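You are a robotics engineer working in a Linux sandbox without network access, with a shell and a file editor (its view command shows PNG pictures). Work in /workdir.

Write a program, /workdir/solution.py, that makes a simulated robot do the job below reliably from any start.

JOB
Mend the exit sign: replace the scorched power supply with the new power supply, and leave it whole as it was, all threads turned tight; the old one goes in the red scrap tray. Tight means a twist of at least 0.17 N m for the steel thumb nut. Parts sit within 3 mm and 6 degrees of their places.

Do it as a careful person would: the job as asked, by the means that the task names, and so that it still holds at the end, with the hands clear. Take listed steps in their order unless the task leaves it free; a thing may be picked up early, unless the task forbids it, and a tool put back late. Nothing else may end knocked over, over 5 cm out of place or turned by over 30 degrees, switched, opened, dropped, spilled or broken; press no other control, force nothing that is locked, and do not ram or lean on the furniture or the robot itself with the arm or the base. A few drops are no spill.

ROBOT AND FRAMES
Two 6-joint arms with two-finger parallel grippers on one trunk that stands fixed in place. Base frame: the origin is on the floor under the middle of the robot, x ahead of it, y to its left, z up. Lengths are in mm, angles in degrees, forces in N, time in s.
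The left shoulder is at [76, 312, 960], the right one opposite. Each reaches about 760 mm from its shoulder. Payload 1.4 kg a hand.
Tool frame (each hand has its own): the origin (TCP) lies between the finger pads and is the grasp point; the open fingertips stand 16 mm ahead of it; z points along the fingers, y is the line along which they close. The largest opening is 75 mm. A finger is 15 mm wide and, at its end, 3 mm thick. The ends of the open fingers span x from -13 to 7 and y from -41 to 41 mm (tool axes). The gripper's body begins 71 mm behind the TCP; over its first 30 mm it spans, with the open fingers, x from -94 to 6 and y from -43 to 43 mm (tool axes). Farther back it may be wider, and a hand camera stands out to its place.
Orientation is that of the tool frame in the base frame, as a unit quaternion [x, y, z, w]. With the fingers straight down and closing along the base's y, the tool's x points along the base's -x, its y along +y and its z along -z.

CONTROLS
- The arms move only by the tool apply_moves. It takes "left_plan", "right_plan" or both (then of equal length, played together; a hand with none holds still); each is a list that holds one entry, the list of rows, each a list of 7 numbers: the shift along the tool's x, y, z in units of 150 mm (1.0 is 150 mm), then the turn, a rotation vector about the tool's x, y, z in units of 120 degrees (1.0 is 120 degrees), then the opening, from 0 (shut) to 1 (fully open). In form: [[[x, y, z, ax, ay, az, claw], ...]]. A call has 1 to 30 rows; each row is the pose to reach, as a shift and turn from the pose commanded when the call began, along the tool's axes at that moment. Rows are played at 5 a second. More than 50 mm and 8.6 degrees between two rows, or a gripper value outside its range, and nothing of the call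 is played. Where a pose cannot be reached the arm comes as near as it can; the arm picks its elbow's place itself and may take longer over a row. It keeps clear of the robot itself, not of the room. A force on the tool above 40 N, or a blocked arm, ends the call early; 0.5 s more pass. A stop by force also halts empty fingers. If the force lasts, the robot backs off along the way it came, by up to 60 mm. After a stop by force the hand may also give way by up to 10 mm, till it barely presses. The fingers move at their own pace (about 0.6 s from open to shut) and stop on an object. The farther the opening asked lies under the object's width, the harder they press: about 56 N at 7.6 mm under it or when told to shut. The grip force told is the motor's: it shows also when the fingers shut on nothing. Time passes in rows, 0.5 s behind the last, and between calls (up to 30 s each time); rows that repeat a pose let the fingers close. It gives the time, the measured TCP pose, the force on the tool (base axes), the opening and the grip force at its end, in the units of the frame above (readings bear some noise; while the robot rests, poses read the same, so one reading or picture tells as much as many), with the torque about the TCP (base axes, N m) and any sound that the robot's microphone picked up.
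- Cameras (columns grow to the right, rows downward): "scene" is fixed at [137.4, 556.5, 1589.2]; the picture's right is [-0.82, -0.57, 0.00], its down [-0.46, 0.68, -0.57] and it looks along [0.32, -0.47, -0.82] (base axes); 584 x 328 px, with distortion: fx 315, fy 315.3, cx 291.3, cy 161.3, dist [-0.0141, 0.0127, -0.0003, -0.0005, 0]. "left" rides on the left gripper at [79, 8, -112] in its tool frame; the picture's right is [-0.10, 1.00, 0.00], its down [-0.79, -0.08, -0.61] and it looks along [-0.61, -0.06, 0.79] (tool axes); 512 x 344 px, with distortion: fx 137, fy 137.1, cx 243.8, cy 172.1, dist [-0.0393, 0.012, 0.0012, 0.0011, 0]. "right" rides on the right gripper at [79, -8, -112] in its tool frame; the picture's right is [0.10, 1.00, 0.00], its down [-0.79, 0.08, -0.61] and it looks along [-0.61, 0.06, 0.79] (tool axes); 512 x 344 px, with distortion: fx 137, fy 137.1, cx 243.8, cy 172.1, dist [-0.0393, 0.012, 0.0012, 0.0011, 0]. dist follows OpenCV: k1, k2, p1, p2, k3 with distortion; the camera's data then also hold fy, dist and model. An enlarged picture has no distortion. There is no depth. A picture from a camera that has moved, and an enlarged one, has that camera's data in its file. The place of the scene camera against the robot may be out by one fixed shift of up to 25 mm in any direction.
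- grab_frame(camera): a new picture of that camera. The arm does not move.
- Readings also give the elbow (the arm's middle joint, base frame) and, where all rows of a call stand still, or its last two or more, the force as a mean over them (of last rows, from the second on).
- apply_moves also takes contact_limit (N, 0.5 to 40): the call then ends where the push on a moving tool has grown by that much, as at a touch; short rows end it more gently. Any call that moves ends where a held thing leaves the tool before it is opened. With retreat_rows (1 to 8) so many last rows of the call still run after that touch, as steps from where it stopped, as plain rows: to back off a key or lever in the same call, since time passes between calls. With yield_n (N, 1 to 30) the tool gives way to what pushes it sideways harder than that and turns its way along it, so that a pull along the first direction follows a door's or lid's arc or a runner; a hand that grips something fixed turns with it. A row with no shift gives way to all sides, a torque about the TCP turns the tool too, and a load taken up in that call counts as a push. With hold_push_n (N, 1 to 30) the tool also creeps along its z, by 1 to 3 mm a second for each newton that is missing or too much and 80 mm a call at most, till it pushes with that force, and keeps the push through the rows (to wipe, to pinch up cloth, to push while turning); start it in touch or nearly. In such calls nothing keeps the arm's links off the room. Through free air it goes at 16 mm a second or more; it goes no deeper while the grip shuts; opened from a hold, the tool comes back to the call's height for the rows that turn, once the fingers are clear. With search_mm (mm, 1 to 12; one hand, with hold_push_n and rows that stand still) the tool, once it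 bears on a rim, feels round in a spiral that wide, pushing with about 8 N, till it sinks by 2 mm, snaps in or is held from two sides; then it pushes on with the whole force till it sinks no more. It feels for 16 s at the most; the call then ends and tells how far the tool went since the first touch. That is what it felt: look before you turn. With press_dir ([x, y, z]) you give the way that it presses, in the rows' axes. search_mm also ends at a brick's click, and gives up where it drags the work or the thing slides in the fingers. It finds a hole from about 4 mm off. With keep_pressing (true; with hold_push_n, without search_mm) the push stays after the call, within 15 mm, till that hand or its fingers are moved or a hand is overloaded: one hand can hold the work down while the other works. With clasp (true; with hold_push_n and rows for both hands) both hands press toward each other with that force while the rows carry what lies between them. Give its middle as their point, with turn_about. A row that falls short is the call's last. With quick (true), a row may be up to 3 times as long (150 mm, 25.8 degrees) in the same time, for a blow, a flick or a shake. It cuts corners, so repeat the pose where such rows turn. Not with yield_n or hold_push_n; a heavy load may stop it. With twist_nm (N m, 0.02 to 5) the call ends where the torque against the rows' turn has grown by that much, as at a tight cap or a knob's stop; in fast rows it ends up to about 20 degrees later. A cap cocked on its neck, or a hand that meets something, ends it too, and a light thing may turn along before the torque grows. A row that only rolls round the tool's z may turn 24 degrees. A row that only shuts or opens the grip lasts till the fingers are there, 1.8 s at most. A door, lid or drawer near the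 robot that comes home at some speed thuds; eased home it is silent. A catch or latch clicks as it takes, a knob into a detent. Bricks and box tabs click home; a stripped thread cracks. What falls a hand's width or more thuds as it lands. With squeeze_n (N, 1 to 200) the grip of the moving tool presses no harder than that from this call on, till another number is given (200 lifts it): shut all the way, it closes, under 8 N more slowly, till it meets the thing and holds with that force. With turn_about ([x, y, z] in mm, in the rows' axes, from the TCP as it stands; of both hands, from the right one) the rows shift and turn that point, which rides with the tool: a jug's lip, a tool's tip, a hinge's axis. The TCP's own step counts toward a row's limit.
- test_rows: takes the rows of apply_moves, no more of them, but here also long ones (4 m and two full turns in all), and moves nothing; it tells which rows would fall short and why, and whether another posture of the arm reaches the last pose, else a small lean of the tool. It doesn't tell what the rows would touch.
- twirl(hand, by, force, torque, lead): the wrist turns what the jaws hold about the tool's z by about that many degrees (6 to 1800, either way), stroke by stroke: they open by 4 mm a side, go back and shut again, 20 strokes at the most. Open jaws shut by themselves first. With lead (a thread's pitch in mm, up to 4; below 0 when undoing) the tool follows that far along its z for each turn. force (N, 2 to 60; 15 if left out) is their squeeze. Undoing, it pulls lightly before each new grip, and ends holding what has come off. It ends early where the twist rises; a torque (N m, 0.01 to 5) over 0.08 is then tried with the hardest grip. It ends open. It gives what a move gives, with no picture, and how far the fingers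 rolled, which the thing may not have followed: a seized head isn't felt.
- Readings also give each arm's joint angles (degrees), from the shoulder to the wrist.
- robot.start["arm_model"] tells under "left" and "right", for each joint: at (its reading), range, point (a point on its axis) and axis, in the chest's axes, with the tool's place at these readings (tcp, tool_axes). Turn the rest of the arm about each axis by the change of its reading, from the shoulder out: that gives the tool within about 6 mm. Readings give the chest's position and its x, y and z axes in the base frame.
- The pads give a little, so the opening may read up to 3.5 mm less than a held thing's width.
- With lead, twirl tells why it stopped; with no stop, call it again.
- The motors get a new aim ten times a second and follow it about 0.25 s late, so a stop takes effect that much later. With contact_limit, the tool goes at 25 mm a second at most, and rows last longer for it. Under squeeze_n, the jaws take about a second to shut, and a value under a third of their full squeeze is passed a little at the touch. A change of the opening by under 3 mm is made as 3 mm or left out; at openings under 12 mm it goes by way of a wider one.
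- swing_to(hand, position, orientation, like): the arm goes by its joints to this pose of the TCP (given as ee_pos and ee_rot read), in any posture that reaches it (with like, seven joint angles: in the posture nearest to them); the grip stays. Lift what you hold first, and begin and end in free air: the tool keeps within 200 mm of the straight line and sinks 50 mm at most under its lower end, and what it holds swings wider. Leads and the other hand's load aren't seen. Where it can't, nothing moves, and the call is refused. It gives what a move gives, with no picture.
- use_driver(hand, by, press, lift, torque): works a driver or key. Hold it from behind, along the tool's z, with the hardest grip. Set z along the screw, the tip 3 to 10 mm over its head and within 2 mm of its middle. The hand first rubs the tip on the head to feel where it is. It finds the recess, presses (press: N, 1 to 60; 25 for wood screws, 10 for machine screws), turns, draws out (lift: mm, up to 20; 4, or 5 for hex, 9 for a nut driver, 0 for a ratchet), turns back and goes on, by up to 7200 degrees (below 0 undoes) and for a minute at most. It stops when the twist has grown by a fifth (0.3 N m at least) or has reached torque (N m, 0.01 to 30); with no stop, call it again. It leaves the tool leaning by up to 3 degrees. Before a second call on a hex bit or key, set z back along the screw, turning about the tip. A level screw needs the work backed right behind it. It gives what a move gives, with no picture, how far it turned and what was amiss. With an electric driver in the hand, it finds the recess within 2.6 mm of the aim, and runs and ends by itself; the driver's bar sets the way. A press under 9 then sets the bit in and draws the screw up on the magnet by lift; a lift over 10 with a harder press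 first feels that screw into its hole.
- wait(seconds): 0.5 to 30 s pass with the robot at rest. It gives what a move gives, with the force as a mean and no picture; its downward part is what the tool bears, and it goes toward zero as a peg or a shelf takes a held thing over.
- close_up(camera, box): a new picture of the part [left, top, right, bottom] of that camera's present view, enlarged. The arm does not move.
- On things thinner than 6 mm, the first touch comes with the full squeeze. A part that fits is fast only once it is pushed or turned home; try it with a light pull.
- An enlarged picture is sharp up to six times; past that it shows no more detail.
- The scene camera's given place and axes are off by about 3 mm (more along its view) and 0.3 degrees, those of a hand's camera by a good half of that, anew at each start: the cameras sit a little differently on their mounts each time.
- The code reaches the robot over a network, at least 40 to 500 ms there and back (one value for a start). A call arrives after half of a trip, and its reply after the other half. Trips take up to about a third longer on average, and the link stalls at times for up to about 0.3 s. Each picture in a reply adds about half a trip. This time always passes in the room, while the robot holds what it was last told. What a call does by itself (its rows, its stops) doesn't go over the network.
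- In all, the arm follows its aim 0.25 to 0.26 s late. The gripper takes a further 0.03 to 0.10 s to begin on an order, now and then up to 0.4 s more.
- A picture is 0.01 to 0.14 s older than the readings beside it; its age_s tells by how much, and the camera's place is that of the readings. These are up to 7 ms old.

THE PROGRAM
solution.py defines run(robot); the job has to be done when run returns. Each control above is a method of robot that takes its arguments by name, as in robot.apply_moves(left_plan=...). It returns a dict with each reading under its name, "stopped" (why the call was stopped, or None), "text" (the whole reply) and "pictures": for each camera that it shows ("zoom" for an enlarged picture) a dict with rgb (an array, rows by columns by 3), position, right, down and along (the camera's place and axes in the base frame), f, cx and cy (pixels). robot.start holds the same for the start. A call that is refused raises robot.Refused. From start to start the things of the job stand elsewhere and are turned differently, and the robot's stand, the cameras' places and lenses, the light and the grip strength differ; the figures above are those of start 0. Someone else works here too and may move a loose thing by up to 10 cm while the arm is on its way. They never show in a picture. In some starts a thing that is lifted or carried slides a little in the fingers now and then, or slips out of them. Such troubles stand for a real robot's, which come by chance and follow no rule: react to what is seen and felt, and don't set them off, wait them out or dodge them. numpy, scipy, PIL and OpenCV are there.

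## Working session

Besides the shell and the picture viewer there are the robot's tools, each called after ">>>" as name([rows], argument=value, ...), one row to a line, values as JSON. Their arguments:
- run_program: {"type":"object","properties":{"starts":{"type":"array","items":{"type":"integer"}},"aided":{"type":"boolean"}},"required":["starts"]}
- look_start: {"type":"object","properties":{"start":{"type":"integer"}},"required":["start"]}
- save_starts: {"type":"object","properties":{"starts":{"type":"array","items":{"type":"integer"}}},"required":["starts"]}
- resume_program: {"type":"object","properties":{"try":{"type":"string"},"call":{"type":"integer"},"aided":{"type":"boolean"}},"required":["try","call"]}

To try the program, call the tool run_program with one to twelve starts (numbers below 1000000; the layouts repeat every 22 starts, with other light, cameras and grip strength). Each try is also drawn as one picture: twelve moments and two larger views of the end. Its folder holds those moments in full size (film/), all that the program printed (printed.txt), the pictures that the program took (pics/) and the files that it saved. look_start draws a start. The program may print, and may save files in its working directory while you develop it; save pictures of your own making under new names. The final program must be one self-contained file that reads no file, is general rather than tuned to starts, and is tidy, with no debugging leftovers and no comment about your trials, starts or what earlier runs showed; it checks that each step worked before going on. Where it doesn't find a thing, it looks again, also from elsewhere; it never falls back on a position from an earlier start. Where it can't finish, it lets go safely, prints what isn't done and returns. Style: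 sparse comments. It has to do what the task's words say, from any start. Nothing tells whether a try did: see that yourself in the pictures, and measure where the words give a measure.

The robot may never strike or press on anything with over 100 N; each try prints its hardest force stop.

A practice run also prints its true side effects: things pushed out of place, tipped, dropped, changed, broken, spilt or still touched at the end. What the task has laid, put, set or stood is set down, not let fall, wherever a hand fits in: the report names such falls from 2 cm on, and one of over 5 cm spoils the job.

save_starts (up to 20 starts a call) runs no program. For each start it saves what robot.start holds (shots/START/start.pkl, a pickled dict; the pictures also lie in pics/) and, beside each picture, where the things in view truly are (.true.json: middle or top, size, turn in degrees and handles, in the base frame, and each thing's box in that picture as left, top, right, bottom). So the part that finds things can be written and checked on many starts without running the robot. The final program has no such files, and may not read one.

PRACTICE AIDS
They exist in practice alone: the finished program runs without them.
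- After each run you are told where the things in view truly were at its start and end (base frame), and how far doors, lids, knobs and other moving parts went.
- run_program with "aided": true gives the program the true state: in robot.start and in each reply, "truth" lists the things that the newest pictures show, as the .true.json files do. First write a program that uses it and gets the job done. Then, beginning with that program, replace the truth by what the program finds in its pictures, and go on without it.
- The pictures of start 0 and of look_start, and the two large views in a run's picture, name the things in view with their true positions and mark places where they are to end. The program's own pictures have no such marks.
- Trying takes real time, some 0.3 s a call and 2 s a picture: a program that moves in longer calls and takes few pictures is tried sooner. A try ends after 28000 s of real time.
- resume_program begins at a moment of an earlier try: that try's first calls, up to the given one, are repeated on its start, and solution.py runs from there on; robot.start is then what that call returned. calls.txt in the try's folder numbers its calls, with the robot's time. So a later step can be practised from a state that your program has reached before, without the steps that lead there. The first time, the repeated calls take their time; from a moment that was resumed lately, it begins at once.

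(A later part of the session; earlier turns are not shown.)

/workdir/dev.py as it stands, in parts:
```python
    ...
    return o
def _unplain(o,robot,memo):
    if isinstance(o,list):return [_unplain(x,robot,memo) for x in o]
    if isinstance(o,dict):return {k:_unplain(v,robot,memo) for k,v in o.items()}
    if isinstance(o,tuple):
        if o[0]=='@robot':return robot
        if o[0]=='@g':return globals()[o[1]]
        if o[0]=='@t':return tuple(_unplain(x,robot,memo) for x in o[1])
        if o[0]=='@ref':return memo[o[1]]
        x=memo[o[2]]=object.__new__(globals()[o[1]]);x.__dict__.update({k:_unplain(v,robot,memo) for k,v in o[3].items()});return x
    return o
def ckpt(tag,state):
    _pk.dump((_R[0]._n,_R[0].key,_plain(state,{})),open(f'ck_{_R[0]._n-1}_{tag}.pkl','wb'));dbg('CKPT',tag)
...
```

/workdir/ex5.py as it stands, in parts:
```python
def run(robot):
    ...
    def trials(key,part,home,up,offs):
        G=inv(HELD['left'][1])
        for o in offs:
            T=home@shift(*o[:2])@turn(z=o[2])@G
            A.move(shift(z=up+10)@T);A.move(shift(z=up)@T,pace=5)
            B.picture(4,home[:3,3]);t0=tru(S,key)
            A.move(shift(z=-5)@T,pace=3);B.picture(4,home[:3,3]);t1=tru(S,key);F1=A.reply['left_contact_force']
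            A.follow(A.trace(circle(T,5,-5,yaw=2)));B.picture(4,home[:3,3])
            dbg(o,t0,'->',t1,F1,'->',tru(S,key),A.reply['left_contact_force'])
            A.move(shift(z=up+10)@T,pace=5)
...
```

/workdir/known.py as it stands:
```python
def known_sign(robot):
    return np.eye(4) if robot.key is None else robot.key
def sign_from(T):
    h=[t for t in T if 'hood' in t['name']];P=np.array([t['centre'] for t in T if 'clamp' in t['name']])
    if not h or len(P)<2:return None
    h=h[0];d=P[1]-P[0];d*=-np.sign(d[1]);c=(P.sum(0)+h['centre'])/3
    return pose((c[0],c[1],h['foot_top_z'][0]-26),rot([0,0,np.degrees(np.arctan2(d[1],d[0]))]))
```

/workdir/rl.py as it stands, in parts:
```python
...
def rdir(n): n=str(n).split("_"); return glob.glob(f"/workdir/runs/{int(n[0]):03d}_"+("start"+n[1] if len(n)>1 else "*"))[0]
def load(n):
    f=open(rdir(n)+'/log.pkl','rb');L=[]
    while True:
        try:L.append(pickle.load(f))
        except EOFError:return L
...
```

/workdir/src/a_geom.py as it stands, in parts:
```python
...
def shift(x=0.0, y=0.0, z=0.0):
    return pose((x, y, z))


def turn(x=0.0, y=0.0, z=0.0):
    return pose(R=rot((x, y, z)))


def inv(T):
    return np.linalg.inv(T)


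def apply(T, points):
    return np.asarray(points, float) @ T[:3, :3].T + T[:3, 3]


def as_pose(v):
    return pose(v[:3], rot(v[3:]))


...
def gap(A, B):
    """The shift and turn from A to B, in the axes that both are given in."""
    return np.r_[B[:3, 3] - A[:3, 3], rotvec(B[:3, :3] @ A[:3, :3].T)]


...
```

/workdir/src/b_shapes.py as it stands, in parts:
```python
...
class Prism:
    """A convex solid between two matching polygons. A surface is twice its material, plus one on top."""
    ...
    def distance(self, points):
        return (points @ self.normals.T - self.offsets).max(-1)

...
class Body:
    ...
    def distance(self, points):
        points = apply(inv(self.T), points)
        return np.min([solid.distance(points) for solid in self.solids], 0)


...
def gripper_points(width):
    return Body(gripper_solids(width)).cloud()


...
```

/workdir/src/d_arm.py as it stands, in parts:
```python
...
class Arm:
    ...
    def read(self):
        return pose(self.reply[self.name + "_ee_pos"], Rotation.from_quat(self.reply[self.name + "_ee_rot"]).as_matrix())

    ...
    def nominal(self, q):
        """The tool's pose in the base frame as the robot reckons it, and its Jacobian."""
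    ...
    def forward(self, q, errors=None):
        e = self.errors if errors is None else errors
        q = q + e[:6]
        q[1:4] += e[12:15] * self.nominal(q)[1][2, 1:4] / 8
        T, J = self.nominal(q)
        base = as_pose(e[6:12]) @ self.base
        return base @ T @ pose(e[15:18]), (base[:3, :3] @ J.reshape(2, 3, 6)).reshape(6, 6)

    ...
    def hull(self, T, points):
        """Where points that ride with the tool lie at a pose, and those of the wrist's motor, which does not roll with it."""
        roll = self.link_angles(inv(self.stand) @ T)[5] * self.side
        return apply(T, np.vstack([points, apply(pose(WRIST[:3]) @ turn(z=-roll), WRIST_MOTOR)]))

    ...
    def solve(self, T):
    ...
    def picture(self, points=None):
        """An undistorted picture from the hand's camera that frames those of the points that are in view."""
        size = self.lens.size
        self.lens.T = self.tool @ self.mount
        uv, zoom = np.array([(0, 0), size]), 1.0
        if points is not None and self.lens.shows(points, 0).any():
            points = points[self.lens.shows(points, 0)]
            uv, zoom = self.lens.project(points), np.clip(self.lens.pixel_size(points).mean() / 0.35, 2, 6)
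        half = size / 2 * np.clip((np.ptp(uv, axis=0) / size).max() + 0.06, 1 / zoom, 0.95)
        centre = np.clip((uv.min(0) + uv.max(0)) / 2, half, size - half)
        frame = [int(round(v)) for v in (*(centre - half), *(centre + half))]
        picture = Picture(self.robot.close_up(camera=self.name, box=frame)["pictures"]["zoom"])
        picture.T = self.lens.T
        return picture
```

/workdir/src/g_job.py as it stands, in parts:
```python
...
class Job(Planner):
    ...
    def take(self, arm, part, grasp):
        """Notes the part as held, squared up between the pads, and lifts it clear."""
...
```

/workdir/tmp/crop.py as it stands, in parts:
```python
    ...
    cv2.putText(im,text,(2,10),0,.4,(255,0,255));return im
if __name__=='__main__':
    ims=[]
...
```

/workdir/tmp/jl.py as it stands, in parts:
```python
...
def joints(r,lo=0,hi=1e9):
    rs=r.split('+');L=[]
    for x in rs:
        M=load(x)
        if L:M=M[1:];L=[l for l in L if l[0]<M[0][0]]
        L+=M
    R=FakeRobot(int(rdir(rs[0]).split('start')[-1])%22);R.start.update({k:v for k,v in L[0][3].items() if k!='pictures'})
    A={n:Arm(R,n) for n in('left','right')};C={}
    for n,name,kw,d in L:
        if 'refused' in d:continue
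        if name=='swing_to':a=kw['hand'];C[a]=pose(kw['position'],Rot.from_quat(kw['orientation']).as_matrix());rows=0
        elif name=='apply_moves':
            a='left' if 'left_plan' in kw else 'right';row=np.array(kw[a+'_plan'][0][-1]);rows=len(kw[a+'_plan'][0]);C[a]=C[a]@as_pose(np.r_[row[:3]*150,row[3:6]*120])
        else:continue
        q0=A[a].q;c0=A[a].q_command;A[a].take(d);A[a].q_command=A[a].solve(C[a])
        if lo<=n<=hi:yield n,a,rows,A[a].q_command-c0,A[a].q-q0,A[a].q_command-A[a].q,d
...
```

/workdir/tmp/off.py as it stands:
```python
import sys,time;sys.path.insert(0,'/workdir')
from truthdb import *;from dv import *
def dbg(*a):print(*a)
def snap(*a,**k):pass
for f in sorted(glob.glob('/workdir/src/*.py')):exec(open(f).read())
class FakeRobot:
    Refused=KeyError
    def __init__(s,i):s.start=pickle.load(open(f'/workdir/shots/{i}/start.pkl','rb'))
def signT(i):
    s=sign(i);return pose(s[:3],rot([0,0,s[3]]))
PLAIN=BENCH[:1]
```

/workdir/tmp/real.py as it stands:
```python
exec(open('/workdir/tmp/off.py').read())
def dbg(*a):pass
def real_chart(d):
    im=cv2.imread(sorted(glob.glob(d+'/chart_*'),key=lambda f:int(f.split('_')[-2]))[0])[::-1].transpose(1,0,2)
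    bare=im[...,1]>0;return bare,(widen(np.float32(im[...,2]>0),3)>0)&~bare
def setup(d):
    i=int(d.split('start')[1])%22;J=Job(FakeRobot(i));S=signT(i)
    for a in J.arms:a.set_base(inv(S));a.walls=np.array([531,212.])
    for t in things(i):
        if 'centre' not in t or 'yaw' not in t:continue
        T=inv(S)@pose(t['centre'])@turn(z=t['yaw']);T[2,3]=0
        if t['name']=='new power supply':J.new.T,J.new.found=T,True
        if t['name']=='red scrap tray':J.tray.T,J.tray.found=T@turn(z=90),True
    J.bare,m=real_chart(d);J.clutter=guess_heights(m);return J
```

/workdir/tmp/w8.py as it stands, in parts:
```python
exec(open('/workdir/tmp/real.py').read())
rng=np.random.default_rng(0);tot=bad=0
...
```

```bash
cd /workdir && python3 sm.py 041
```

```text
041_start62 taps 2 1 1 1 1 2 | seat 0.2 1.4 0.8 0.8 5.4 6.6 | fin 1.3 0.8 1.9 0.8 0.6 | tight 0.34 0.43 | push 10 | label 0.23 -0.21 -0.19 -0.21 -0.2 -0.21 -0.27 | badlooks 0 | low 213:nut0.61 214:nut0.53
    [157]pop; [203]snap
    moved [177]leaflet 1 [179]leaflet 3
041_start67 taps 2 1 2 1 1 3 | seat 0.6 0.9 0.6 0.7 6.3 5.9 | fin 1.0 0.8 0.5 0.5 0.5 | tight 0.39 0.45 | push 10 | label 0.17 -0.15 -0.12 -0.14 -0.12 -0.17 -0.2 | badlooks 0 | low 231:nut0.52
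    [64]the right hand has not got to its place; [161]pop; [196]snap
041_start71 taps 1 3 1 1 2 4 | seat 0.6 0.8 0.3 0.6 6.3 6.3 | fin 0.7 0.5 1.6 0.9 0.8 | tight 0.41 0.43 | push 10 | label -0.18 -0.16 -0.19 -0.17 -0.23 -0.24 -0.22 | badlooks 3 | low 215:nut0.54
    [149]pop; [182]snap
    moved [153]tray 1 [163]leaflet 4
```

```bash
cd /workdir && cat > tmp/w4.py <<'E'
exec(open('/workdir/tmp/real.py').read())
class Logged:pass
src=open('dev.py').read();exec(src[src.index('def _unplain'):src.index('def ckpt')])
def job(r,s):return _unplain(pickle.load(open(glob.glob(rdir(r)+f'/ck_*_s{s}_.pkl')[0],'rb'))[2],None,{})
def rowsq(a,L,n):
    m=max(k for k in range(n) if L[k][1]!='close_up');a.take(L[m][3]);C=a.read();q=a.q
    for row in L[n][2][a.name+'_plan'][0]:
        T=C@as_pose(np.r_[np.array(row[:3])*150,np.array(row[3:6])*120])
        for _ in range(8):at,Jn=a.nominal(q);q=q+np.linalg.solve(Jn,gap(at,T))
        yield q,row[6]*75
if __name__=='__main__':
  for r,ns,(x,y,w) in(('41_62',range(172,181),(47,142,3)),('41_71',range(157,168),(1,124,1))):
    J=job(r,8);a=J.arms[0];L={l[0]:l for l in load(r)}
    leaf=Body([Prism([(-210,-52,0),(210,-52,0),(210,-50,0),(-210,-50,0)],[(-210,50,298),(210,50,298),(210,52,298),(-210,52,298)],0)],shift(x,y)@turn(z=w))
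    for n in ns:
        if 'left_plan' not in L[n][2]:continue
        o=[]
        for q,op in rowsq(a,L,n):
            T=a.forward(q)[0];at=a.hull(T,gripper_points(round(max(op,24))));d=leaf.distance(at);o.append((round(d.min()),apply(inv(T),at[d.argmin()]).round().tolist(),at[d.argmin()].round().tolist(),q.round().tolist()))
        print(r,n,len(o),min(o),L[n][3]['left_contact_force'],[t['centre'] for t in L[n][3].get('truth',[]) if 'leaflet' in t['name']])
  L={l[0]:l for l in load('41_67')};J=job('41_67',3);a=J.arms[1]
  for n in range(61,67):
    d=L[n][3];print(n,L[n][1],list(L[n][2])[:1],d.get('right_joint angles'),d.get('right_contact_force'),d.get('left_ee_pos'),d.get('right_ee_pos'),[k for k in d if 'reach' in k or 'lean' in k])
    if 'right_plan' in L[n][2]:print('   cmd',list(rowsq(a,L,n))[-1][0].round(1))
E
python3 tmp/w4.py
```

```text
41_62 177 28 (9, [-79.0, 47.0, -49.0], [-164.0, 112.0, 125.0], [-4.0, 66.0, 41.0, 67.0, 75.0, -103.0]) [-5.6, -0.8, -0.6] [[672.0, 50.0, 897.0]]
41_62 179 8 (3, [-79.0, 47.0, -48.0], [-164.0, 109.0, 90.0], [-4.0, 67.0, 47.0, 60.0, 76.0, -102.0]) [-1.8, 0.2, 0.6] [[675.0, 50.0, 897.0]]
41_71 157 29 (22, [108.0, -28.0, -98.0], [-146.0, 92.0, 136.0], [7.0, 63.0, 50.0, 66.0, 95.0, 105.0]) [-4.1, 1.0, -0.3] [[632.0, -57.0, 893.0]]
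41_71 159 8 (15, [108.0, -28.0, -98.0], [-153.0, 91.0, 110.0], [7.0, 64.0, 55.0, 60.0, 95.0, 105.0]) [-1.9, 0.5, 1.0] [[632.0, -57.0, 893.0]]
41_71 161 1 (13, [108.0, -28.0, -98.0], [-153.0, 95.0, 114.0], [7.0, 64.0, 53.0, 61.0, 95.0, 105.0]) [-1.8, 0.1, 0.8] [[632.0, -57.0, 893.0]]
41_71 162 6 (15, [108.0, -28.0, -98.0], [-154.0, 99.0, 132.0], [7.0, 63.0, 52.0, 62.0, 95.0, 105.0]) [-4.4, 0.3, -1.7] [[632.0, -57.0, 893.0]]
41_71 163 30 (16, [-29.0, -100.0, -142.0], [-220.0, 139.0, 257.0], [11.0, 61.0, 38.0, 79.0, 94.0, 89.0]) [3.8, -3.2, 0.2] [[634.0, -60.0, 893.0]]
41_71 164 15 (103, [-94.0, 50.0, -68.0], [-27.0, 30.0, 197.0], [38.0, 59.0, 40.0, 75.0, 89.0, -10.0]) [0.1, -0.2, 0.5] [[634.0, -60.0, 893.0]]
41_71 166 11 (128, [-95.0, 87.0, -142.0], [64.0, -3.0, 173.0], [46.0, 61.0, 60.0, 51.0, 85.0, -42.0]) [-3.3, 2.3, 3.2] [[634.0, -60.0, 893.0]]
41_71 167 7 (132, [-95.0, 87.0, -142.0], [65.0, -5.0, 179.0], [46.0, 60.0, 60.0, 52.0, 85.0, -41.0]) [-0.5, -0.1, -1.4] [[634.0, -60.0, 893.0]]
61 apply_moves ['left_plan'] [7.7, -13.2, 0.0, 104.9, 64.2, 79.5, -23.8] [-0.9, -1.5, -1.2] [406.0, 162.3, 779.1] [323.7, -251.2, 1033.5] []
62 close_up ['camera'] None None None None []
63 apply_moves ['left_plan'] [7.7, -13.2, 0.0, 104.9, 64.2, 79.5, -23.8] [-0.1, -0.4, -1.3] [293.4, 258.6, 1030.2] [323.7, -251.2, 1033.5] []
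64 apply_moves ['right_plan'] [22.6, 55.5, 0.0, 50.7, 66.0, 70.5, -74.3] [-5.7, -2.6, -1.7] [293.4, 258.6, 1030.2] [525.6, -89.0, 854.3] []
   cmd [ 22.9  57.5  47.9  67.   70.  -74.4]
65 wait ['seconds'] [22.6, 55.5, 0.0, 50.7, 66.0, 70.5, -74.3] [-5.2, -2.0, -0.4] [293.4, 258.6, 1030.2] [525.6, -89.0, 854.3] []
66 wait ['seconds'] [22.6, 55.5, 0.0, 50.7, 66.0, 70.5, -74.3] [-5.1, -1.9, -0.1] [293.4, 258.6, 1030.2] [525.6, -89.0, 854.3] []
```

```bash
cd /workdir && wc -l src/* && cat mk.sh fin.sh && cat ex6.py
```

```text
   85 src/a_geom.py
  253 src/b_shapes.py
  197 src/c_vision.py
  276 src/d_arm.py
  279 src/e_bench.py
  169 src/f_plan.py
  407 src/g_job.py
 1666 total
#!/bin/bash
cd /workdir; cat src/*.py dev.py devlog.py known.py "$@" > solution.py; python3 -m py_compile solution.py
#!/bin/bash
cd /workdir; cat src/*.py | grep -v '#DEV' > solution.py; python3 -m py_compile solution.py
def run(robot):
    robot=Logged(robot);t=_tm.process_time()
    if 'CKPT' in globals():J=restore(robot)
    else:J=Job(robot);J.step=0
    try:
        for name,*f in J.steps()[J.step:]:
            J.attempt(*f);J.step+=1;ckpt(f's{J.step}_',J);dbg('DONE',name,'cpu',_tm.process_time()-t,'time',max(a.reply['time'] for a in J.arms))
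        print('done')
    except Trouble as e:print(name,e);dbg('FAILED',name,e);J.give_up()
    except Exception as e:print('CRASH',repr(e)[:80]);dbg('FAILED',__import__('traceback').format_exc())
```

```bash
cd /workdir && cat src/a_geom.py src/b_shapes.py
```

```text
"""Mends the exit sign: takes it apart, swaps the power supply and builds it up again."""
import collections
import contextlib
import copy
import functools
import itertools

import cv2
import numpy as np
from scipy.spatial.transform import Rotation


# ---------------------------------------------------------------- geometry (mm, degrees)

def rot(v):
    return cv2.Rodrigues(np.radians(np.asarray(v, float)))[0]


def rotvec(T):
    return Rotation.from_matrix(T[:3, :3]).as_rotvec(degrees=True)


def pose(p=(0, 0, 0), R=None):
    T = np.eye(4)
    T[:3, 3] = p
    if R is not None:
        T[:3, :3] = R
    return T


def shift(x=0.0, y=0.0, z=0.0):
    return pose((x, y, z))


def turn(x=0.0, y=0.0, z=0.0):
    return pose(R=rot((x, y, z)))


def inv(T):
    return np.linalg.inv(T)


def apply(T, points):
    return np.asarray(points, float) @ T[:3, :3].T + T[:3, 3]


def as_pose(v):
    return pose(v[:3], rot(v[3:]))


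def as_vector(T):
    return np.r_[T[:3, 3], rotvec(T)]


def wrap(angle, period=360.0):
    return (angle + period / 2) % period - period / 2


def yaw_of(T):
    return bearing(T[:, 0])


def tilt_of(T):
    return np.degrees(np.arccos(np.clip(T[2, 2], -1, 1)))


def level(T):
    return pose(T[:3, 3]) @ turn(z=yaw_of(T))


def gap(A, B):
    """The shift and turn from A to B, in the axes that both are given in."""
    return np.r_[B[:3, 3] - A[:3, 3], rotvec(B[:3, :3] @ A[:3, :3].T)]


def bearing(v):
    return np.degrees(np.arctan2(v[1], v[0]))


def norm(v):
    return np.linalg.norm(v, axis=-1)


def unit(v):
    return v / np.maximum(norm(v), 1e-9)[..., None]


# ---------------------------------------------------------------- shapes

TABLE, WOOD, ALU, GREEN, WHITE, BLACK, STEEL, BLUE, YELLOW, BROWN, RED, FINGER, HOLE, MIRROR, OTHER = range(15)

# How each material looks (log brightness, log red/green, log blue/yellow) and how much that varies.
LOOK, SPREAD = np.hsplit(np.array([
    [0.0, -0.15, -0.12, 0.35, 0.04, 0.05], [0.0, 0.27, -0.55, 0.4, 0.05, 0.08], [0.25, 0.04, -0.1, 0.4, 0.05, 0.08],
    [-0.45, -0.8, -0.2, 0.5, 0.25, 0.3], [0.65, 0.02, -0.07, 0.2, 0.04, 0.05], [-0.8, 0.04, -0.05, 0.25, 0.05, 0.06],
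    [-0.05, 0.04, -0.08, 0.4, 0.04, 0.06], [-0.35, -0.6, 0.75, 0.5, 0.2, 0.15], [0.1, 0.2, -1.3, 0.3, 0.08, 0.35],
    [-0.7, 0.35, -0.55, 0.35, 0.08, 0.12], [-0.7, 1.3, -0.8, 0.4, 0.25, 0.25], [-0.95, 0.05, -0.12, 0.2, 0.06, 0.08],
    [-1.6, 0.0, -0.05, 0.3, 0.2, 0.2], [-0.3, 0.0, -0.1, 2.0, 0.5, 0.5], [0.0, 0.0, -0.1, 2.0, 1.0, 1.0]]), 2)


class Prism:
    """A convex solid between two matching polygons. A surface is twice its material, plus one on top."""

    def __init__(self, bottom, top, material, sides=None, bevel=0.0, traced=True):
        bottom, top = np.array(bottom, float), np.array(top, float)
        n = len(bottom)
        self.corners = V = np.vstack([bottom, top])
        self.surfaces = np.r_[np.full(n + 1, 2 * (material if sides is None else sides)), 2 * material + 1]
        self.bevel, self.traced = bevel, traced
        self.middle = V.mean(0)
        self.radius = norm(V - self.middle).max()
        i = np.arange(n)
        j = (i + 1) % n
        caps = [np.cross(p - p.mean(0), p[j] - p.mean(0)).sum(0) for p in (bottom, top)]
        normals = unit(np.vstack([np.cross(top[j] - bottom, top - bottom[j])] + caps))
        centres = np.vstack([(bottom + bottom[j] + top + top[j]) / 4, bottom.mean(0), top.mean(0)])
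        self.normals = normals * np.sign(((centres - self.middle) * normals).sum(1))[:, None]
        self.offsets = (self.normals * centres).sum(1)
        # Each edge: its two corners and its two faces.
        self.edges = np.vstack([np.c_[i, j, i, np.full(n, n)], np.c_[i + n, j + n, i, np.full(n, n + 1)],
                                np.c_[j, j + n, i, j]])

    def moved(self, T):
        solid = copy.copy(self)
        solid.corners, solid.middle, solid.normals = apply(T, self.corners), apply(T, self.middle), self.normals @ T[:3, :3].T
        solid.offsets = self.offsets + solid.normals @ T[:3, 3]
        return solid

    def distance(self, points):
        return (points @ self.normals.T - self.offsets).max(-1)

    def hit(self, eye, rays):
        """The unit rays that meet the solid, how far off, and on which surface."""
        to = self.middle - eye
        near = np.flatnonzero(to @ to - (rays @ to) ** 2 <= self.radius ** 2)
        if not len(near):
            return near, near, near
        rate = rays[near] @ self.normals.T
        rate[np.abs(rate) < 1e-9] = 1e-9
        t = (self.offsets - self.normals @ eye) / rate
        entries = np.where(rate < 0, t, -np.inf)
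        enter = entries.max(1)
        met = (enter < np.where(rate > 0, t, np.inf).min(1)) & (enter > 0)
        return near[met], enter[met], self.surfaces[entries[met].argmax(1)]

    def outline(self, eye, spacing):
        """Points on the outline and round the top, the way out at each, the surface inside and how it faces the eye."""
        front = self.normals @ eye > self.offsets
        first, second = front[self.edges[:, 2]], front[self.edges[:, 3]]
        e = self.edges[(first != second) | (second & (self.edges[:, 3] == len(front) - 1))]
        a, b = self.corners[e[:, 0]], self.corners[e[:, 1]]
        length = norm(b - a)
        count = np.where(length > 0.5, np.ceil(length / spacing), 0).astype(int)
        k = np.repeat(np.arange(len(e)), count)
        s = (np.arange(len(k)) - np.repeat(np.cumsum(count) - count, count) + 0.5) / count[k]
        points = a[k] + s[:, None] * (b - a)[k]
        inside, beyond = np.where(front[e[k, 3]], e[k, 3:1:-1].T, e[k, 2:].T)
        corner = self.normals[inside] + self.normals[beyond]
        crease = front[beyond, None]
        out = unit(np.cross((b - a)[k], points - eye))
        out *= np.sign((out * np.where(crease, self.normals[beyond], corner)).sum(1))[:, None]
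        rounding = 2 * (out * corner).sum(1) / (corner * corner).sum(1) - 1
        points = points - self.bevel * np.where(crease, 0.29 * corner, rounding[:, None] * out)
        return points, out, self.surfaces[inside], (self.normals[inside] * unit(eye - points)).sum(1)


class Body:
    def __init__(self, solids, T=None):
        self.solids, self.T = solids, np.eye(4) if T is None else T

    def moved(self, D):
        return Body(self.solids, D @ self.T)

    def corners(self):
        return apply(self.T, np.vstack([solid.corners for solid in self.solids]))

    def cloud(self, spacing=9.0):
        """The corners, and points along the lines between them."""
        chords = [pair for solid in self.solids for pair in itertools.combinations(solid.corners, 2)]
        points = np.vstack([np.linspace(a, b, int(norm(b - a) / spacing) + 2) for a, b in chords])
        thinned = points[np.unique(np.round(points / spacing), axis=0, return_index=True)[1]]
        return np.vstack([self.corners(), apply(self.T, thinned)])

    def distance(self, points):
        points = apply(inv(self.T), points)
        return np.min([solid.distance(points) for solid in self.solids], 0)


def slab(polygon, z0, z1, material, **kw):
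    return Prism([(x, y, z0) for x, y in polygon], [(x, y, z1) for x, y in polygon], material, **kw)


def box(x0, x1, y0, y1, z0, z1, material, **kw):
    return slab([(x0, y0), (x1, y0), (x1, y1), (x0, y1)], z0, z1, material, **kw)


def ring(r, z, count):
    a = np.arange(count) * 2 * np.pi / count
    return np.c_[r * np.cos(a), r * np.sin(a), np.full(count, z)]


def disc(x, y, r, z0, z1, material, count=12, **kw):
    return slab(ring(r / np.cos(np.pi / count), 0, count)[:, :2] + (x, y), z0, z1, material, **kw)


def bore(r, height):
    return [disc(0, 0, r, z, z + skin, HOLE, count=16) for z, skin in ((0, -0.05), (height, 0.05))]


# The sign's frame: on the bench under the middle of the hood, x along the arrow, y away from the robot.
STUD_X, STUD_TOP, DECK, POCKET, RIB_TOP = 134.0, 82.0, 26.0, 20.6, 33.5
HOOD_HEIGHT, CLAMP_HEIGHT, NUT_HEIGHT, SUPPLY_HEIGHT = 36.1, 40.8, 15.0, 24.0
TRAY_FLOOR, THREAD = 4.0, 6.0

BENCH = [box(-1500, 1500, -205, 200, -20, 0, TABLE, traced=False), box(-260, 260, 66, 200, 0, 0.05, OTHER, traced=False)]
BOARD = ([box(-175, 175, -50, 50, -0.2, 12.2, WOOD, bevel=1.9), box(-155, 155, -34, 34, 12.2, DECK, ALU, bevel=1.0),
          box(-38, 38, -13, 13, DECK, DECK + 0.05, OTHER, traced=False)]
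         + [disc(x, y, 3.3, 12.2, 12.7, STEEL) for x in (-165, 165) for y in (-40, 40)]
         + [solid for s in (-1, 1) for solid in (
             disc(s * STUD_X, 0, 2.8, DECK, STUD_TOP, MIRROR),
             disc(s * STUD_X, 0, 3.4, STUD_TOP, STUD_TOP + 2.5, OTHER, traced=False),
             box(s * 99, s * 111, -24, 24, DECK, RIB_TOP, ALU, traced=False),
             box(s * 47, s * 97, -15, 15, DECK, DECK + 1.8, WHITE))]
         + [box(x - 2.5, x + 2.5, y - 2.5, y + 2.5, DECK + 1.8, DECK + 2.1, YELLOW)
            for x in (-88, -72, -56, 56, 72, 88) for y in (-8, 8)])
HOOD = ([box(-115, 115, -27.9, 27.9, 0, HOOD_HEIGHT, GREEN, bevel=0.8),
         slab([(68, -18.9), (93.6, 0), (68, 18.9)], HOOD_HEIGHT, HOOD_HEIGHT + 0.1, WHITE)]
        + [box(*stroke, HOOD_HEIGHT, HOOD_HEIGHT + 0.1, WHITE) for stroke in (
            (42.9, 69, -6.7, 6.7), (-62.5, -55.1, -18.1, 18.1), (-56, -48, 11.6, 18.1), (-56, -48, -18.1, -11.6),
            (-56, -49, -2.8, 3.6), (-25.2, -17.8, -18.1, 18.1), (-15.4, -0.5, 11.6, 18.1), (-11.7, -4.3, -18.1, 12))]
        + [box(-46, -27, -18.1, 18.1, HOOD_HEIGHT, HOOD_HEIGHT + 0.1, OTHER, traced=False)])
CLAMP = [box(-17, 17.8, -21, 21, 0, CLAMP_HEIGHT, BLACK, bevel=0.7),
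         box(16, 28.8, -21, 21, HOOD_HEIGHT + 0.3, CLAMP_HEIGHT, BLACK, bevel=0.7), *bore(3.6, CLAMP_HEIGHT)]
NUT = [disc(0, 0, 11.95, 4.5, NUT_HEIGHT, STEEL, count=32, sides=MIRROR), disc(0, 0, 11.9, 4.5, 4.45, STEEL, count=32),
       disc(0, 0, 6.8, 4.5, 0, STEEL, count=16, sides=MIRROR), *bore(3.3, NUT_HEIGHT)]
SUPPLY = [box(-36.8, 36.8, -12, 12, 0, SUPPLY_HEIGHT, BLUE, bevel=1.2),
          box(-28, 28, -8.5, 8.5, SUPPLY_HEIGHT, SUPPLY_HEIGHT + 0.1, WHITE)]
SCORCHED = [box(-36.8, 36.8, -12, 12, 0, SUPPLY_HEIGHT, BROWN, bevel=1.2)]
TRAY_RIM = np.array([(75, -51.5), (75, 51.5), (69, 57.5), (-69, 57.5), (-75, 51.5), (-75, -51.5), (-69, -57.5), (69, -57.5)])
TRAY_RINGS = np.array([np.c_[TRAY_RIM - inset * np.sign(TRAY_RIM), np.full(8, z)]
                       for inset, z in ((2.3, 2), (5.3, 2), (0, 29.5), (3, 29.5))])
TRAY = [slab(TRAY_RINGS[1, :, :2], 0, TRAY_FLOOR, RED, traced=False)] + [
    Prism(*TRAY_RINGS[[[0, 0, 1, 1], [2, 2, 3, 3]], [k, k - 1, k - 1, k]], RED, traced=k % 2 == 1) for k in range(8)]

# Cross-sections of a finger in the tool frame: z, front x, back x, inner y, outer y.
FINGER_SECTIONS = [(16, 2.5, -0.8, 0, 1.5), (14.5, 6, -5.4, 0, 3.0), (11, 6, -9.3, 0, 3.3), (-5, 6, -21.4, -0.1, 6.3),
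                   (-9, 6, -26.2, 0.5, 6.5), (-25, 6, -40.5, 1.4, 12.8), (-45, 6, -64.4, 4.4, 21.3),
                   (-52, 6, -94, 3, 26), (-71, 6, -94, 3, 27)]


@functools.lru_cache(maxsize=64)
def gripper_solids(width):
    solids = [box(-94, 6, -50, 50, -101, -68, FINGER, traced=False),
              disc(-44, 0, 30, -200, -101, FINGER, count=8, traced=False),
              box(64, 108, -28, 28, -144, -98, FINGER, traced=False)]
    for side in (-1, 1):
        cuts = [[(x, side * (width / 2 + y), z) for x, y in ((front, inner), (front, outer), (back, outer), (back, inner))]
                for z, front, back, inner, outer in FINGER_SECTIONS]
        solids += [Prism(a, b, FINGER, traced=a[0][2] > -40) for a, b in zip(cuts, cuts[1:])]
    return solids


def gripper_points(width):
    return Body(gripper_solids(width)).cloud()


FINGERS_DOWN = pose(R=[[0, -1, 0], [-1, 0, 0], [0, 0, -1]])


def hand(point, yaw, pitch, lean=0.0):
    """The tool's pose with the middle of its pads at the point. At yaw 0 the camera is on the robot's side."""
    return pose(point) @ turn(z=yaw) @ turn(y=lean) @ FINGERS_DOWN @ turn(y=-pitch) @ shift(z=-10)


# The ways a part may lie: tipped about x or y after a turn about z.
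UPRIGHT = (0, 0, 0)
LIES = {BLACK: [(0, 73, 0), (0, -90, 0), (0, 90, 90), (0, -90, 90), (0, 180, 0)],
        STEEL: [(0, 42, 0), (0, 90, 0), (0, 180, 0)], BLUE: [(90, 0, 0), (180, 0, 0)]}


def laid(solids, lie):
    """The solids as they lie, standing on the origin."""
    if lie == UPRIGHT:
        return solids
    T = turn(*lie[:2]) @ turn(z=lie[2])
    corners = Body(solids, T).corners()
    foot = (corners.min(0) + corners.max(0)) / 2 - (0, 0, np.ptp(corners[:, 2]) / 2)
    return [solid.moved(pose(-foot) @ T) for solid in solids]


class Part(Body):
    """A loose thing. It is gripped across its y axis, at a height and at one of some places along its x axis.
    rim is the height at which it first meets the sign on its way home, play how far off it may be there."""

    def __init__(self, name, shape, home, material, grip_height=0.0, grip_places=(0,), rim=0.0, play=0.0):
        self.arm, self.found, self.loose = None, True, False
        super().__init__(shape, home)
        self.name, self.shape, self.home, self.material = name, shape, home, material
        self.upright_grip, self.rim, self.play = (grip_height, grip_places), rim, play
        self.lay(UPRIGHT)

    def lay(self, lie):
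        self.lie, self.tipped, self.solids = lie, lie != UPRIGHT, laid(self.shape, lie)
        self.round = self.shape is NUT and lie[1] % 180 == 0
        self.points = Body(self.solids).cloud()
        self.length, self.width, self.height = np.ptp(self.points, axis=0)
        self.grip_height, self.grip_places = (0.6 * self.height, (0.2 * self.length,)) if self.tipped else self.upright_grip
        self.opening = min(round(self.width) + 22, 75)

    @property
    def T(self):
        return self.arm.tool @ self.place if self.arm else self.place

    @T.setter
    def T(self, T):
        self.place = inv(self.arm.tool) @ T if self.arm else T

    @property
    def lift(self):
        return self.T[2, 3] - self.home[2, 3]

    def give_to(self, arm):
        T, self.arm = self.T, arm
        self.T = T

    def over_home(self, T):
        return norm(T[:2, 3] - self.home[:2, 3]) < 5 and tilt_of(T) < 12 and not self.tipped

    def is_home(self):
        """Whether it rests in its seat; a nut anywhere on its thread."""
        off = gap(self.home, self.T)
        if self.solids is NUT:
            off[2:] = max(off[2] - THREAD, 0), tilt_of(self.T), 0, 0
        return self.found and not (self.arm or self.loose or self.tipped) and norm(off[:3]) < 2.4 and norm(off[3:]) < 4.5

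    def fits(self, width):
        return np.ptp(self.solids[0].corners[:, 1]) - 4 < width < self.width + 2
```

```bash
cd /workdir && cat src/c_vision.py
```

```text
# ---------------------------------------------------------------- seeing

def colour_features(rgb):
    log = np.log(rgb + 6)
    r, g, b = log[..., 0], log[..., 1], log[..., 2]
    return np.stack([(r + g + b) / 3, r - g, b - (r + g) / 2], -1)


def sample(image, uv):
    uv = np.asarray(uv, np.float32)
    flat = uv.reshape(-1, 2)
    grid = np.zeros((-(-max(len(flat), 1) // 1024) * 1024, 2), np.float32)
    grid[:len(flat)] = flat
    out = cv2.remap(image, grid.reshape(-1, 1024, 2), None, cv2.INTER_LINEAR, borderMode=cv2.BORDER_REPLICATE)
    return out.reshape((-1,) + image.shape[2:])[:len(flat)].reshape(uv.shape[:-1] + image.shape[2:])


class Picture:
    """T is the camera's pose: first as the robot gives it, later in the sign's frame."""

    def __init__(self, data):
        self.rgb = np.asarray(data["rgb"]).astype(np.float32)
        self.features = colour_features(cv2.GaussianBlur(self.rgb, (0, 0), 0.7))
        self.size = np.array(self.rgb.shape[1::-1])
        self.focal = np.array([data["f"], data.get("fy", data["f"])], float)
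        self.centre = np.array([data["cx"], data["cy"]], float)
        self.dist = np.asarray(data.get("dist", np.zeros(5)), float)
        axes = np.column_stack([data["right"], data["down"], data["along"]])
        self.T = pose(data["position"], Rotation.from_matrix(axes).as_matrix())
        self.sure = False
        self.id = data.get("id")  #DEV

    def project(self, points):
        points = apply(inv(self.T), points)
        xy = points[..., :2] / np.maximum(points[..., 2:], 1e-3)
        if self.dist.any():
            k1, k2, p1, p2, k3 = self.dist
            x, y = xy[..., 0], xy[..., 1]
            r2 = np.minimum(x * x + y * y, 6.0)
            radial = 1 + r2 * (k1 + r2 * (k2 + r2 * k3))
            xy = np.stack([x * radial + 2 * p1 * x * y + p2 * (r2 + 2 * x * x),
                           y * radial + p1 * (r2 + 2 * y * y) + 2 * p2 * x * y], -1)
        return xy * self.focal + self.centre

    def rays(self, uv):
        xy = (np.asarray(uv, float) - self.centre) / self.focal
        return unit(np.concatenate([xy, np.ones_like(xy[..., :1])], -1)) @ self.T[:3, :3].T

    def on_level(self, uv, z):
        rays = self.rays(uv)
        return self.T[:3, 3] + rays * (z - self.T[2, 3]) / np.minimum(rays[..., 2:], -1e-3)

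    def shows(self, points, margin=4):
        uv = self.project(points)
        return ((uv > margin) & (uv < self.size - 1 - margin)).all(-1)

    def pixel_size(self, points):
        return np.maximum((points - self.T[:3, 3]) @ self.T[:3, 2], 40) / self.focal[0]


def cast(bodies, eye, rays):
    """Distance and surface of what each ray meets first."""
    depth, surface = np.full(len(rays), np.inf), np.full(len(rays), 2 * OTHER)
    for body in bodies:
        origin, local = apply(inv(body.T), eye), rays @ body.T[:3, :3]
        for solid in body.solids:
            which, distance, face = solid.hit(origin, local)
            if len(which):
                nearer = distance < depth[which]
                depth[which[nearer]], surface[which[nearer]] = distance[nearer], face[nearer]
    return depth, surface


class Edges:
    """The edge points of some bodies that a picture should show, and where it does show them."""

    def __init__(self, picture, bodies, others, reach):
        self.picture, eye = picture, picture.T[:3, 3]
        pieces = []
        for body in bodies:
            for solid in body.solids:
                if solid.traced:
                    spacing = 6 * picture.pixel_size(apply(body.T, solid.middle))
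                    points, outs, *faces = solid.outline(apply(inv(body.T), eye), spacing)
                    pieces.append((apply(body.T, points), outs @ body.T[:3, :3].T, *faces))
        columns = [np.concatenate(column) for column in zip(*pieces)]
        shown = picture.shows(columns[0])
        points, outs, inner, facing = (column[shown] for column in columns)
        uv = picture.project(points)
        along = unit(picture.project(points + 0.1 * np.cross(outs, unit(points - eye))) - uv)
        normal = along[:, ::-1] * (1, -1)
        across = (normal * (picture.project(points + 0.1 * outs) - uv)).sum(1)
        normal *= np.sign(across)[:, None]
        pixel = 0.1 / np.maximum(np.abs(across), 1e-3)

        offsets = np.array([-3.5, -1.0, 1.2, 4.0])[:, None] * pixel + np.array([0, 0, 0.3, 0.3])[:, None]
        depth, surface = cast(bodies + others, eye, unit(points + offsets[..., None] * outs - eye).reshape(-1, 3))
        depth, surface = depth.reshape(4, -1) - norm(points - eye), surface.reshape(4, -1)
        # The tops of these materials look much like their sides.
        inner, surface = (s - s % 2 * np.isin(s // 2, (WOOD, WHITE, STEEL, YELLOW, RED, FINGER, MIRROR)) for s in (inner, surface))
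        outer = surface[2]
        step = LOOK[outer // 2] - LOOK[inner // 2]
        weights = step / (SPREAD[outer // 2] ** 2 + SPREAD[inner // 2] ** 2)
        contrast = (weights * step).sum(1)
        sure = contrast > 2.5
        keep = ((surface[0] == inner) & (surface[1] == inner) & (outer != inner) & (surface[3] == outer)
                & (depth[1] > -6 - 8 * pixel) & ((depth[2] > -2 - 4 * pixel) | (inner // 2 == outer // 2)) & (sure | (reach <= 6)))
        self.points, self.normal, self.sure = points[keep], normal[keep], sure[keep]
        self.weights = weights[keep] / np.maximum(contrast[keep], 1e-6)[:, None]
        self.inner, self.outer = inner[keep], outer[keep]  #DEV
        # A face seen at a grazing angle may glare and lose its colour.
        self.glaring = (facing[keep] < 0.4) & (reach <= 6)
        self.search(uv[keep], reach)

    def profile(self, image, uv, offsets):
        line = uv[:, None] + offsets[:, None] * self.normal[:, None]
        along = self.normal[:, None, ::-1] * (1, -1)
        return sum(sample(image, line + k * along) for k in (-1.3, 0, 1.3)) / 3

    def search(self, uv, reach):
        level = self.profile(self.picture.features, uv, np.arange(-reach - 3, reach + 4))
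        change = (level[:, 3:-1] + level[:, 4:] - level[:, 1:-3] - level[:, :-4]) / 2
        step = (change * self.weights[:, None]).sum(-1)
        self.sure &= ~self.glaring | (step.max(1) > 0.2)
        step = np.where(self.sure[:, None], step, norm(change / (0.9, 0.45, 0.6)))
        peak = (step[:, 1:-1] >= step[:, :-2]) & (step[:, 1:-1] >= step[:, 2:]) & (step[:, 1:-1] > 0.16)
        t = np.arange(-reach, reach + 1)
        score = np.where(peak, np.minimum(step[:, 1:-1], 0.5) * (1 - 0.5 * np.abs(t) / reach), 0)
        uv = uv + t[score.argmax(1), None] * self.normal
        fine = np.arange(-3, 3.01, 0.5)
        for _ in range(2):
            rgb = self.profile(self.picture.rgb, uv, fine)
            # The edge lies where the inner colour fades just as the outer one comes in.
            ends = np.stack([rgb[:, :3].mean(1), rgb[:, -3:].mean(1)], 1)
            gram = ends @ ends.transpose(0, 2, 1)
            gram += 0.04 * gram.mean((1, 2), keepdims=True) + np.eye(2)
            rates = np.linalg.solve(gram, ends @ np.diff(rgb, axis=1).transpose(0, 2, 1))
            slope = np.maximum(-rates[:, 0], 0) * np.maximum(rates[:, 1], 0)
            uv = uv + ((slope @ (fine[1:] - 0.25)) / (slope.sum(1) + 1e-6))[:, None] * self.normal
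        self.uv, self.found = uv, score.max(1) > 0

    def errors(self, D, pivot):
        """Pixel errors after the motion D, and their slopes for a further motion in the pivot's axes."""
        points = apply(D, self.points)
        at = self.picture.project(points)
        pull = np.stack([((self.picture.project(points + 0.01 * axis) - at) * self.normal).sum(1) / 0.01
                         for axis in pivot[:3, :3].T], 1)
        twist = np.radians(np.cross(apply(inv(pivot), points), pull))
        return ((self.uv - at) * self.normal).sum(1), np.hstack([pull, twist])


class Fit:
    """The motion D that lays the bodies' edges on those in the pictures. spread limits it, in the pivot's axes."""

    def __init__(self, pictures, bodies, pivot, spread, within, others=(), carried=()):
        self.id = logfit(locals())  #DEV
        spread = np.asarray(spread, float)
        self.D, self.share, self.count, self.sought, self.covariance = np.eye(4), 0.0, 0, 1, np.diag(spread ** 2)
        widest = np.clip(within / min(picture.pixel_size(pivot[:3, 3]) for picture in pictures), 5, 40)
        for reach in np.geomspace(widest, 2, int(np.log(widest / 2) * 2) + 2).round().astype(int):
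            around = list(others) + [body.moved(self.D) for body in carried]
            edges = [Edges(picture, [body.moved(self.D) for body in bodies], around, reach) for picture in pictures]
            found, sure = np.concatenate([e.found for e in edges]), np.concatenate([e.sure for e in edges])
            if len(found) < 8:
                if reach > 6:
                    continue
                return
            begin = inv(self.D)
            for scale in np.geomspace(max(reach * 0.6, 0.8), max(reach * 0.15, 0.5), 5):
                at = self.D @ pivot
                error, J = (np.concatenate(column) for column in zip(*[e.errors(self.D @ begin, at) for e in edges]))
                weight = found * np.where(sure, 1, 0.6) / (1 + (error / scale) ** 2) ** 2 / (2 * scale) ** 2
                H = (J.T * weight) @ J + np.diag(spread ** -2.0)
                pulled = (J.T * weight) @ error - as_vector(inv(pivot) @ at) / spread ** 2
                self.D = as_pose(as_vector(at @ as_pose(np.linalg.solve(H, pulled)) @ inv(pivot)))
        good = found & (np.abs(error) < 1.2)
        self.count, self.sought = int(good.sum()), len(good)
        self.share = np.average(good, weights=np.where(sure, 1, 0.25))
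        axes = np.kron(np.eye(2), at[:3, :3])
        self.covariance = axes @ np.linalg.inv(H) @ axes.T
        self.debug = edges, self.D @ begin, good, error  #DEV


def best_fit(pictures, bodies, pivot, ranges, others, carried=()):
    """Tries ever wider ranges (spread, within, and a motion to begin with), and keeps a later fit if clearly better."""
    best = None
    for spread, within, *begin in ranges:
        D = begin[0] if begin else np.eye(4)
        fit = Fit(pictures, [body.moved(D) for body in bodies], pivot, spread, within, others, carried)
        fit.D = fit.D @ D
        if best is None or fit.share > best.share + 0.07:
            best = fit
        if best.share > (0.78 if begin else 0.88):
            break
    return best
```

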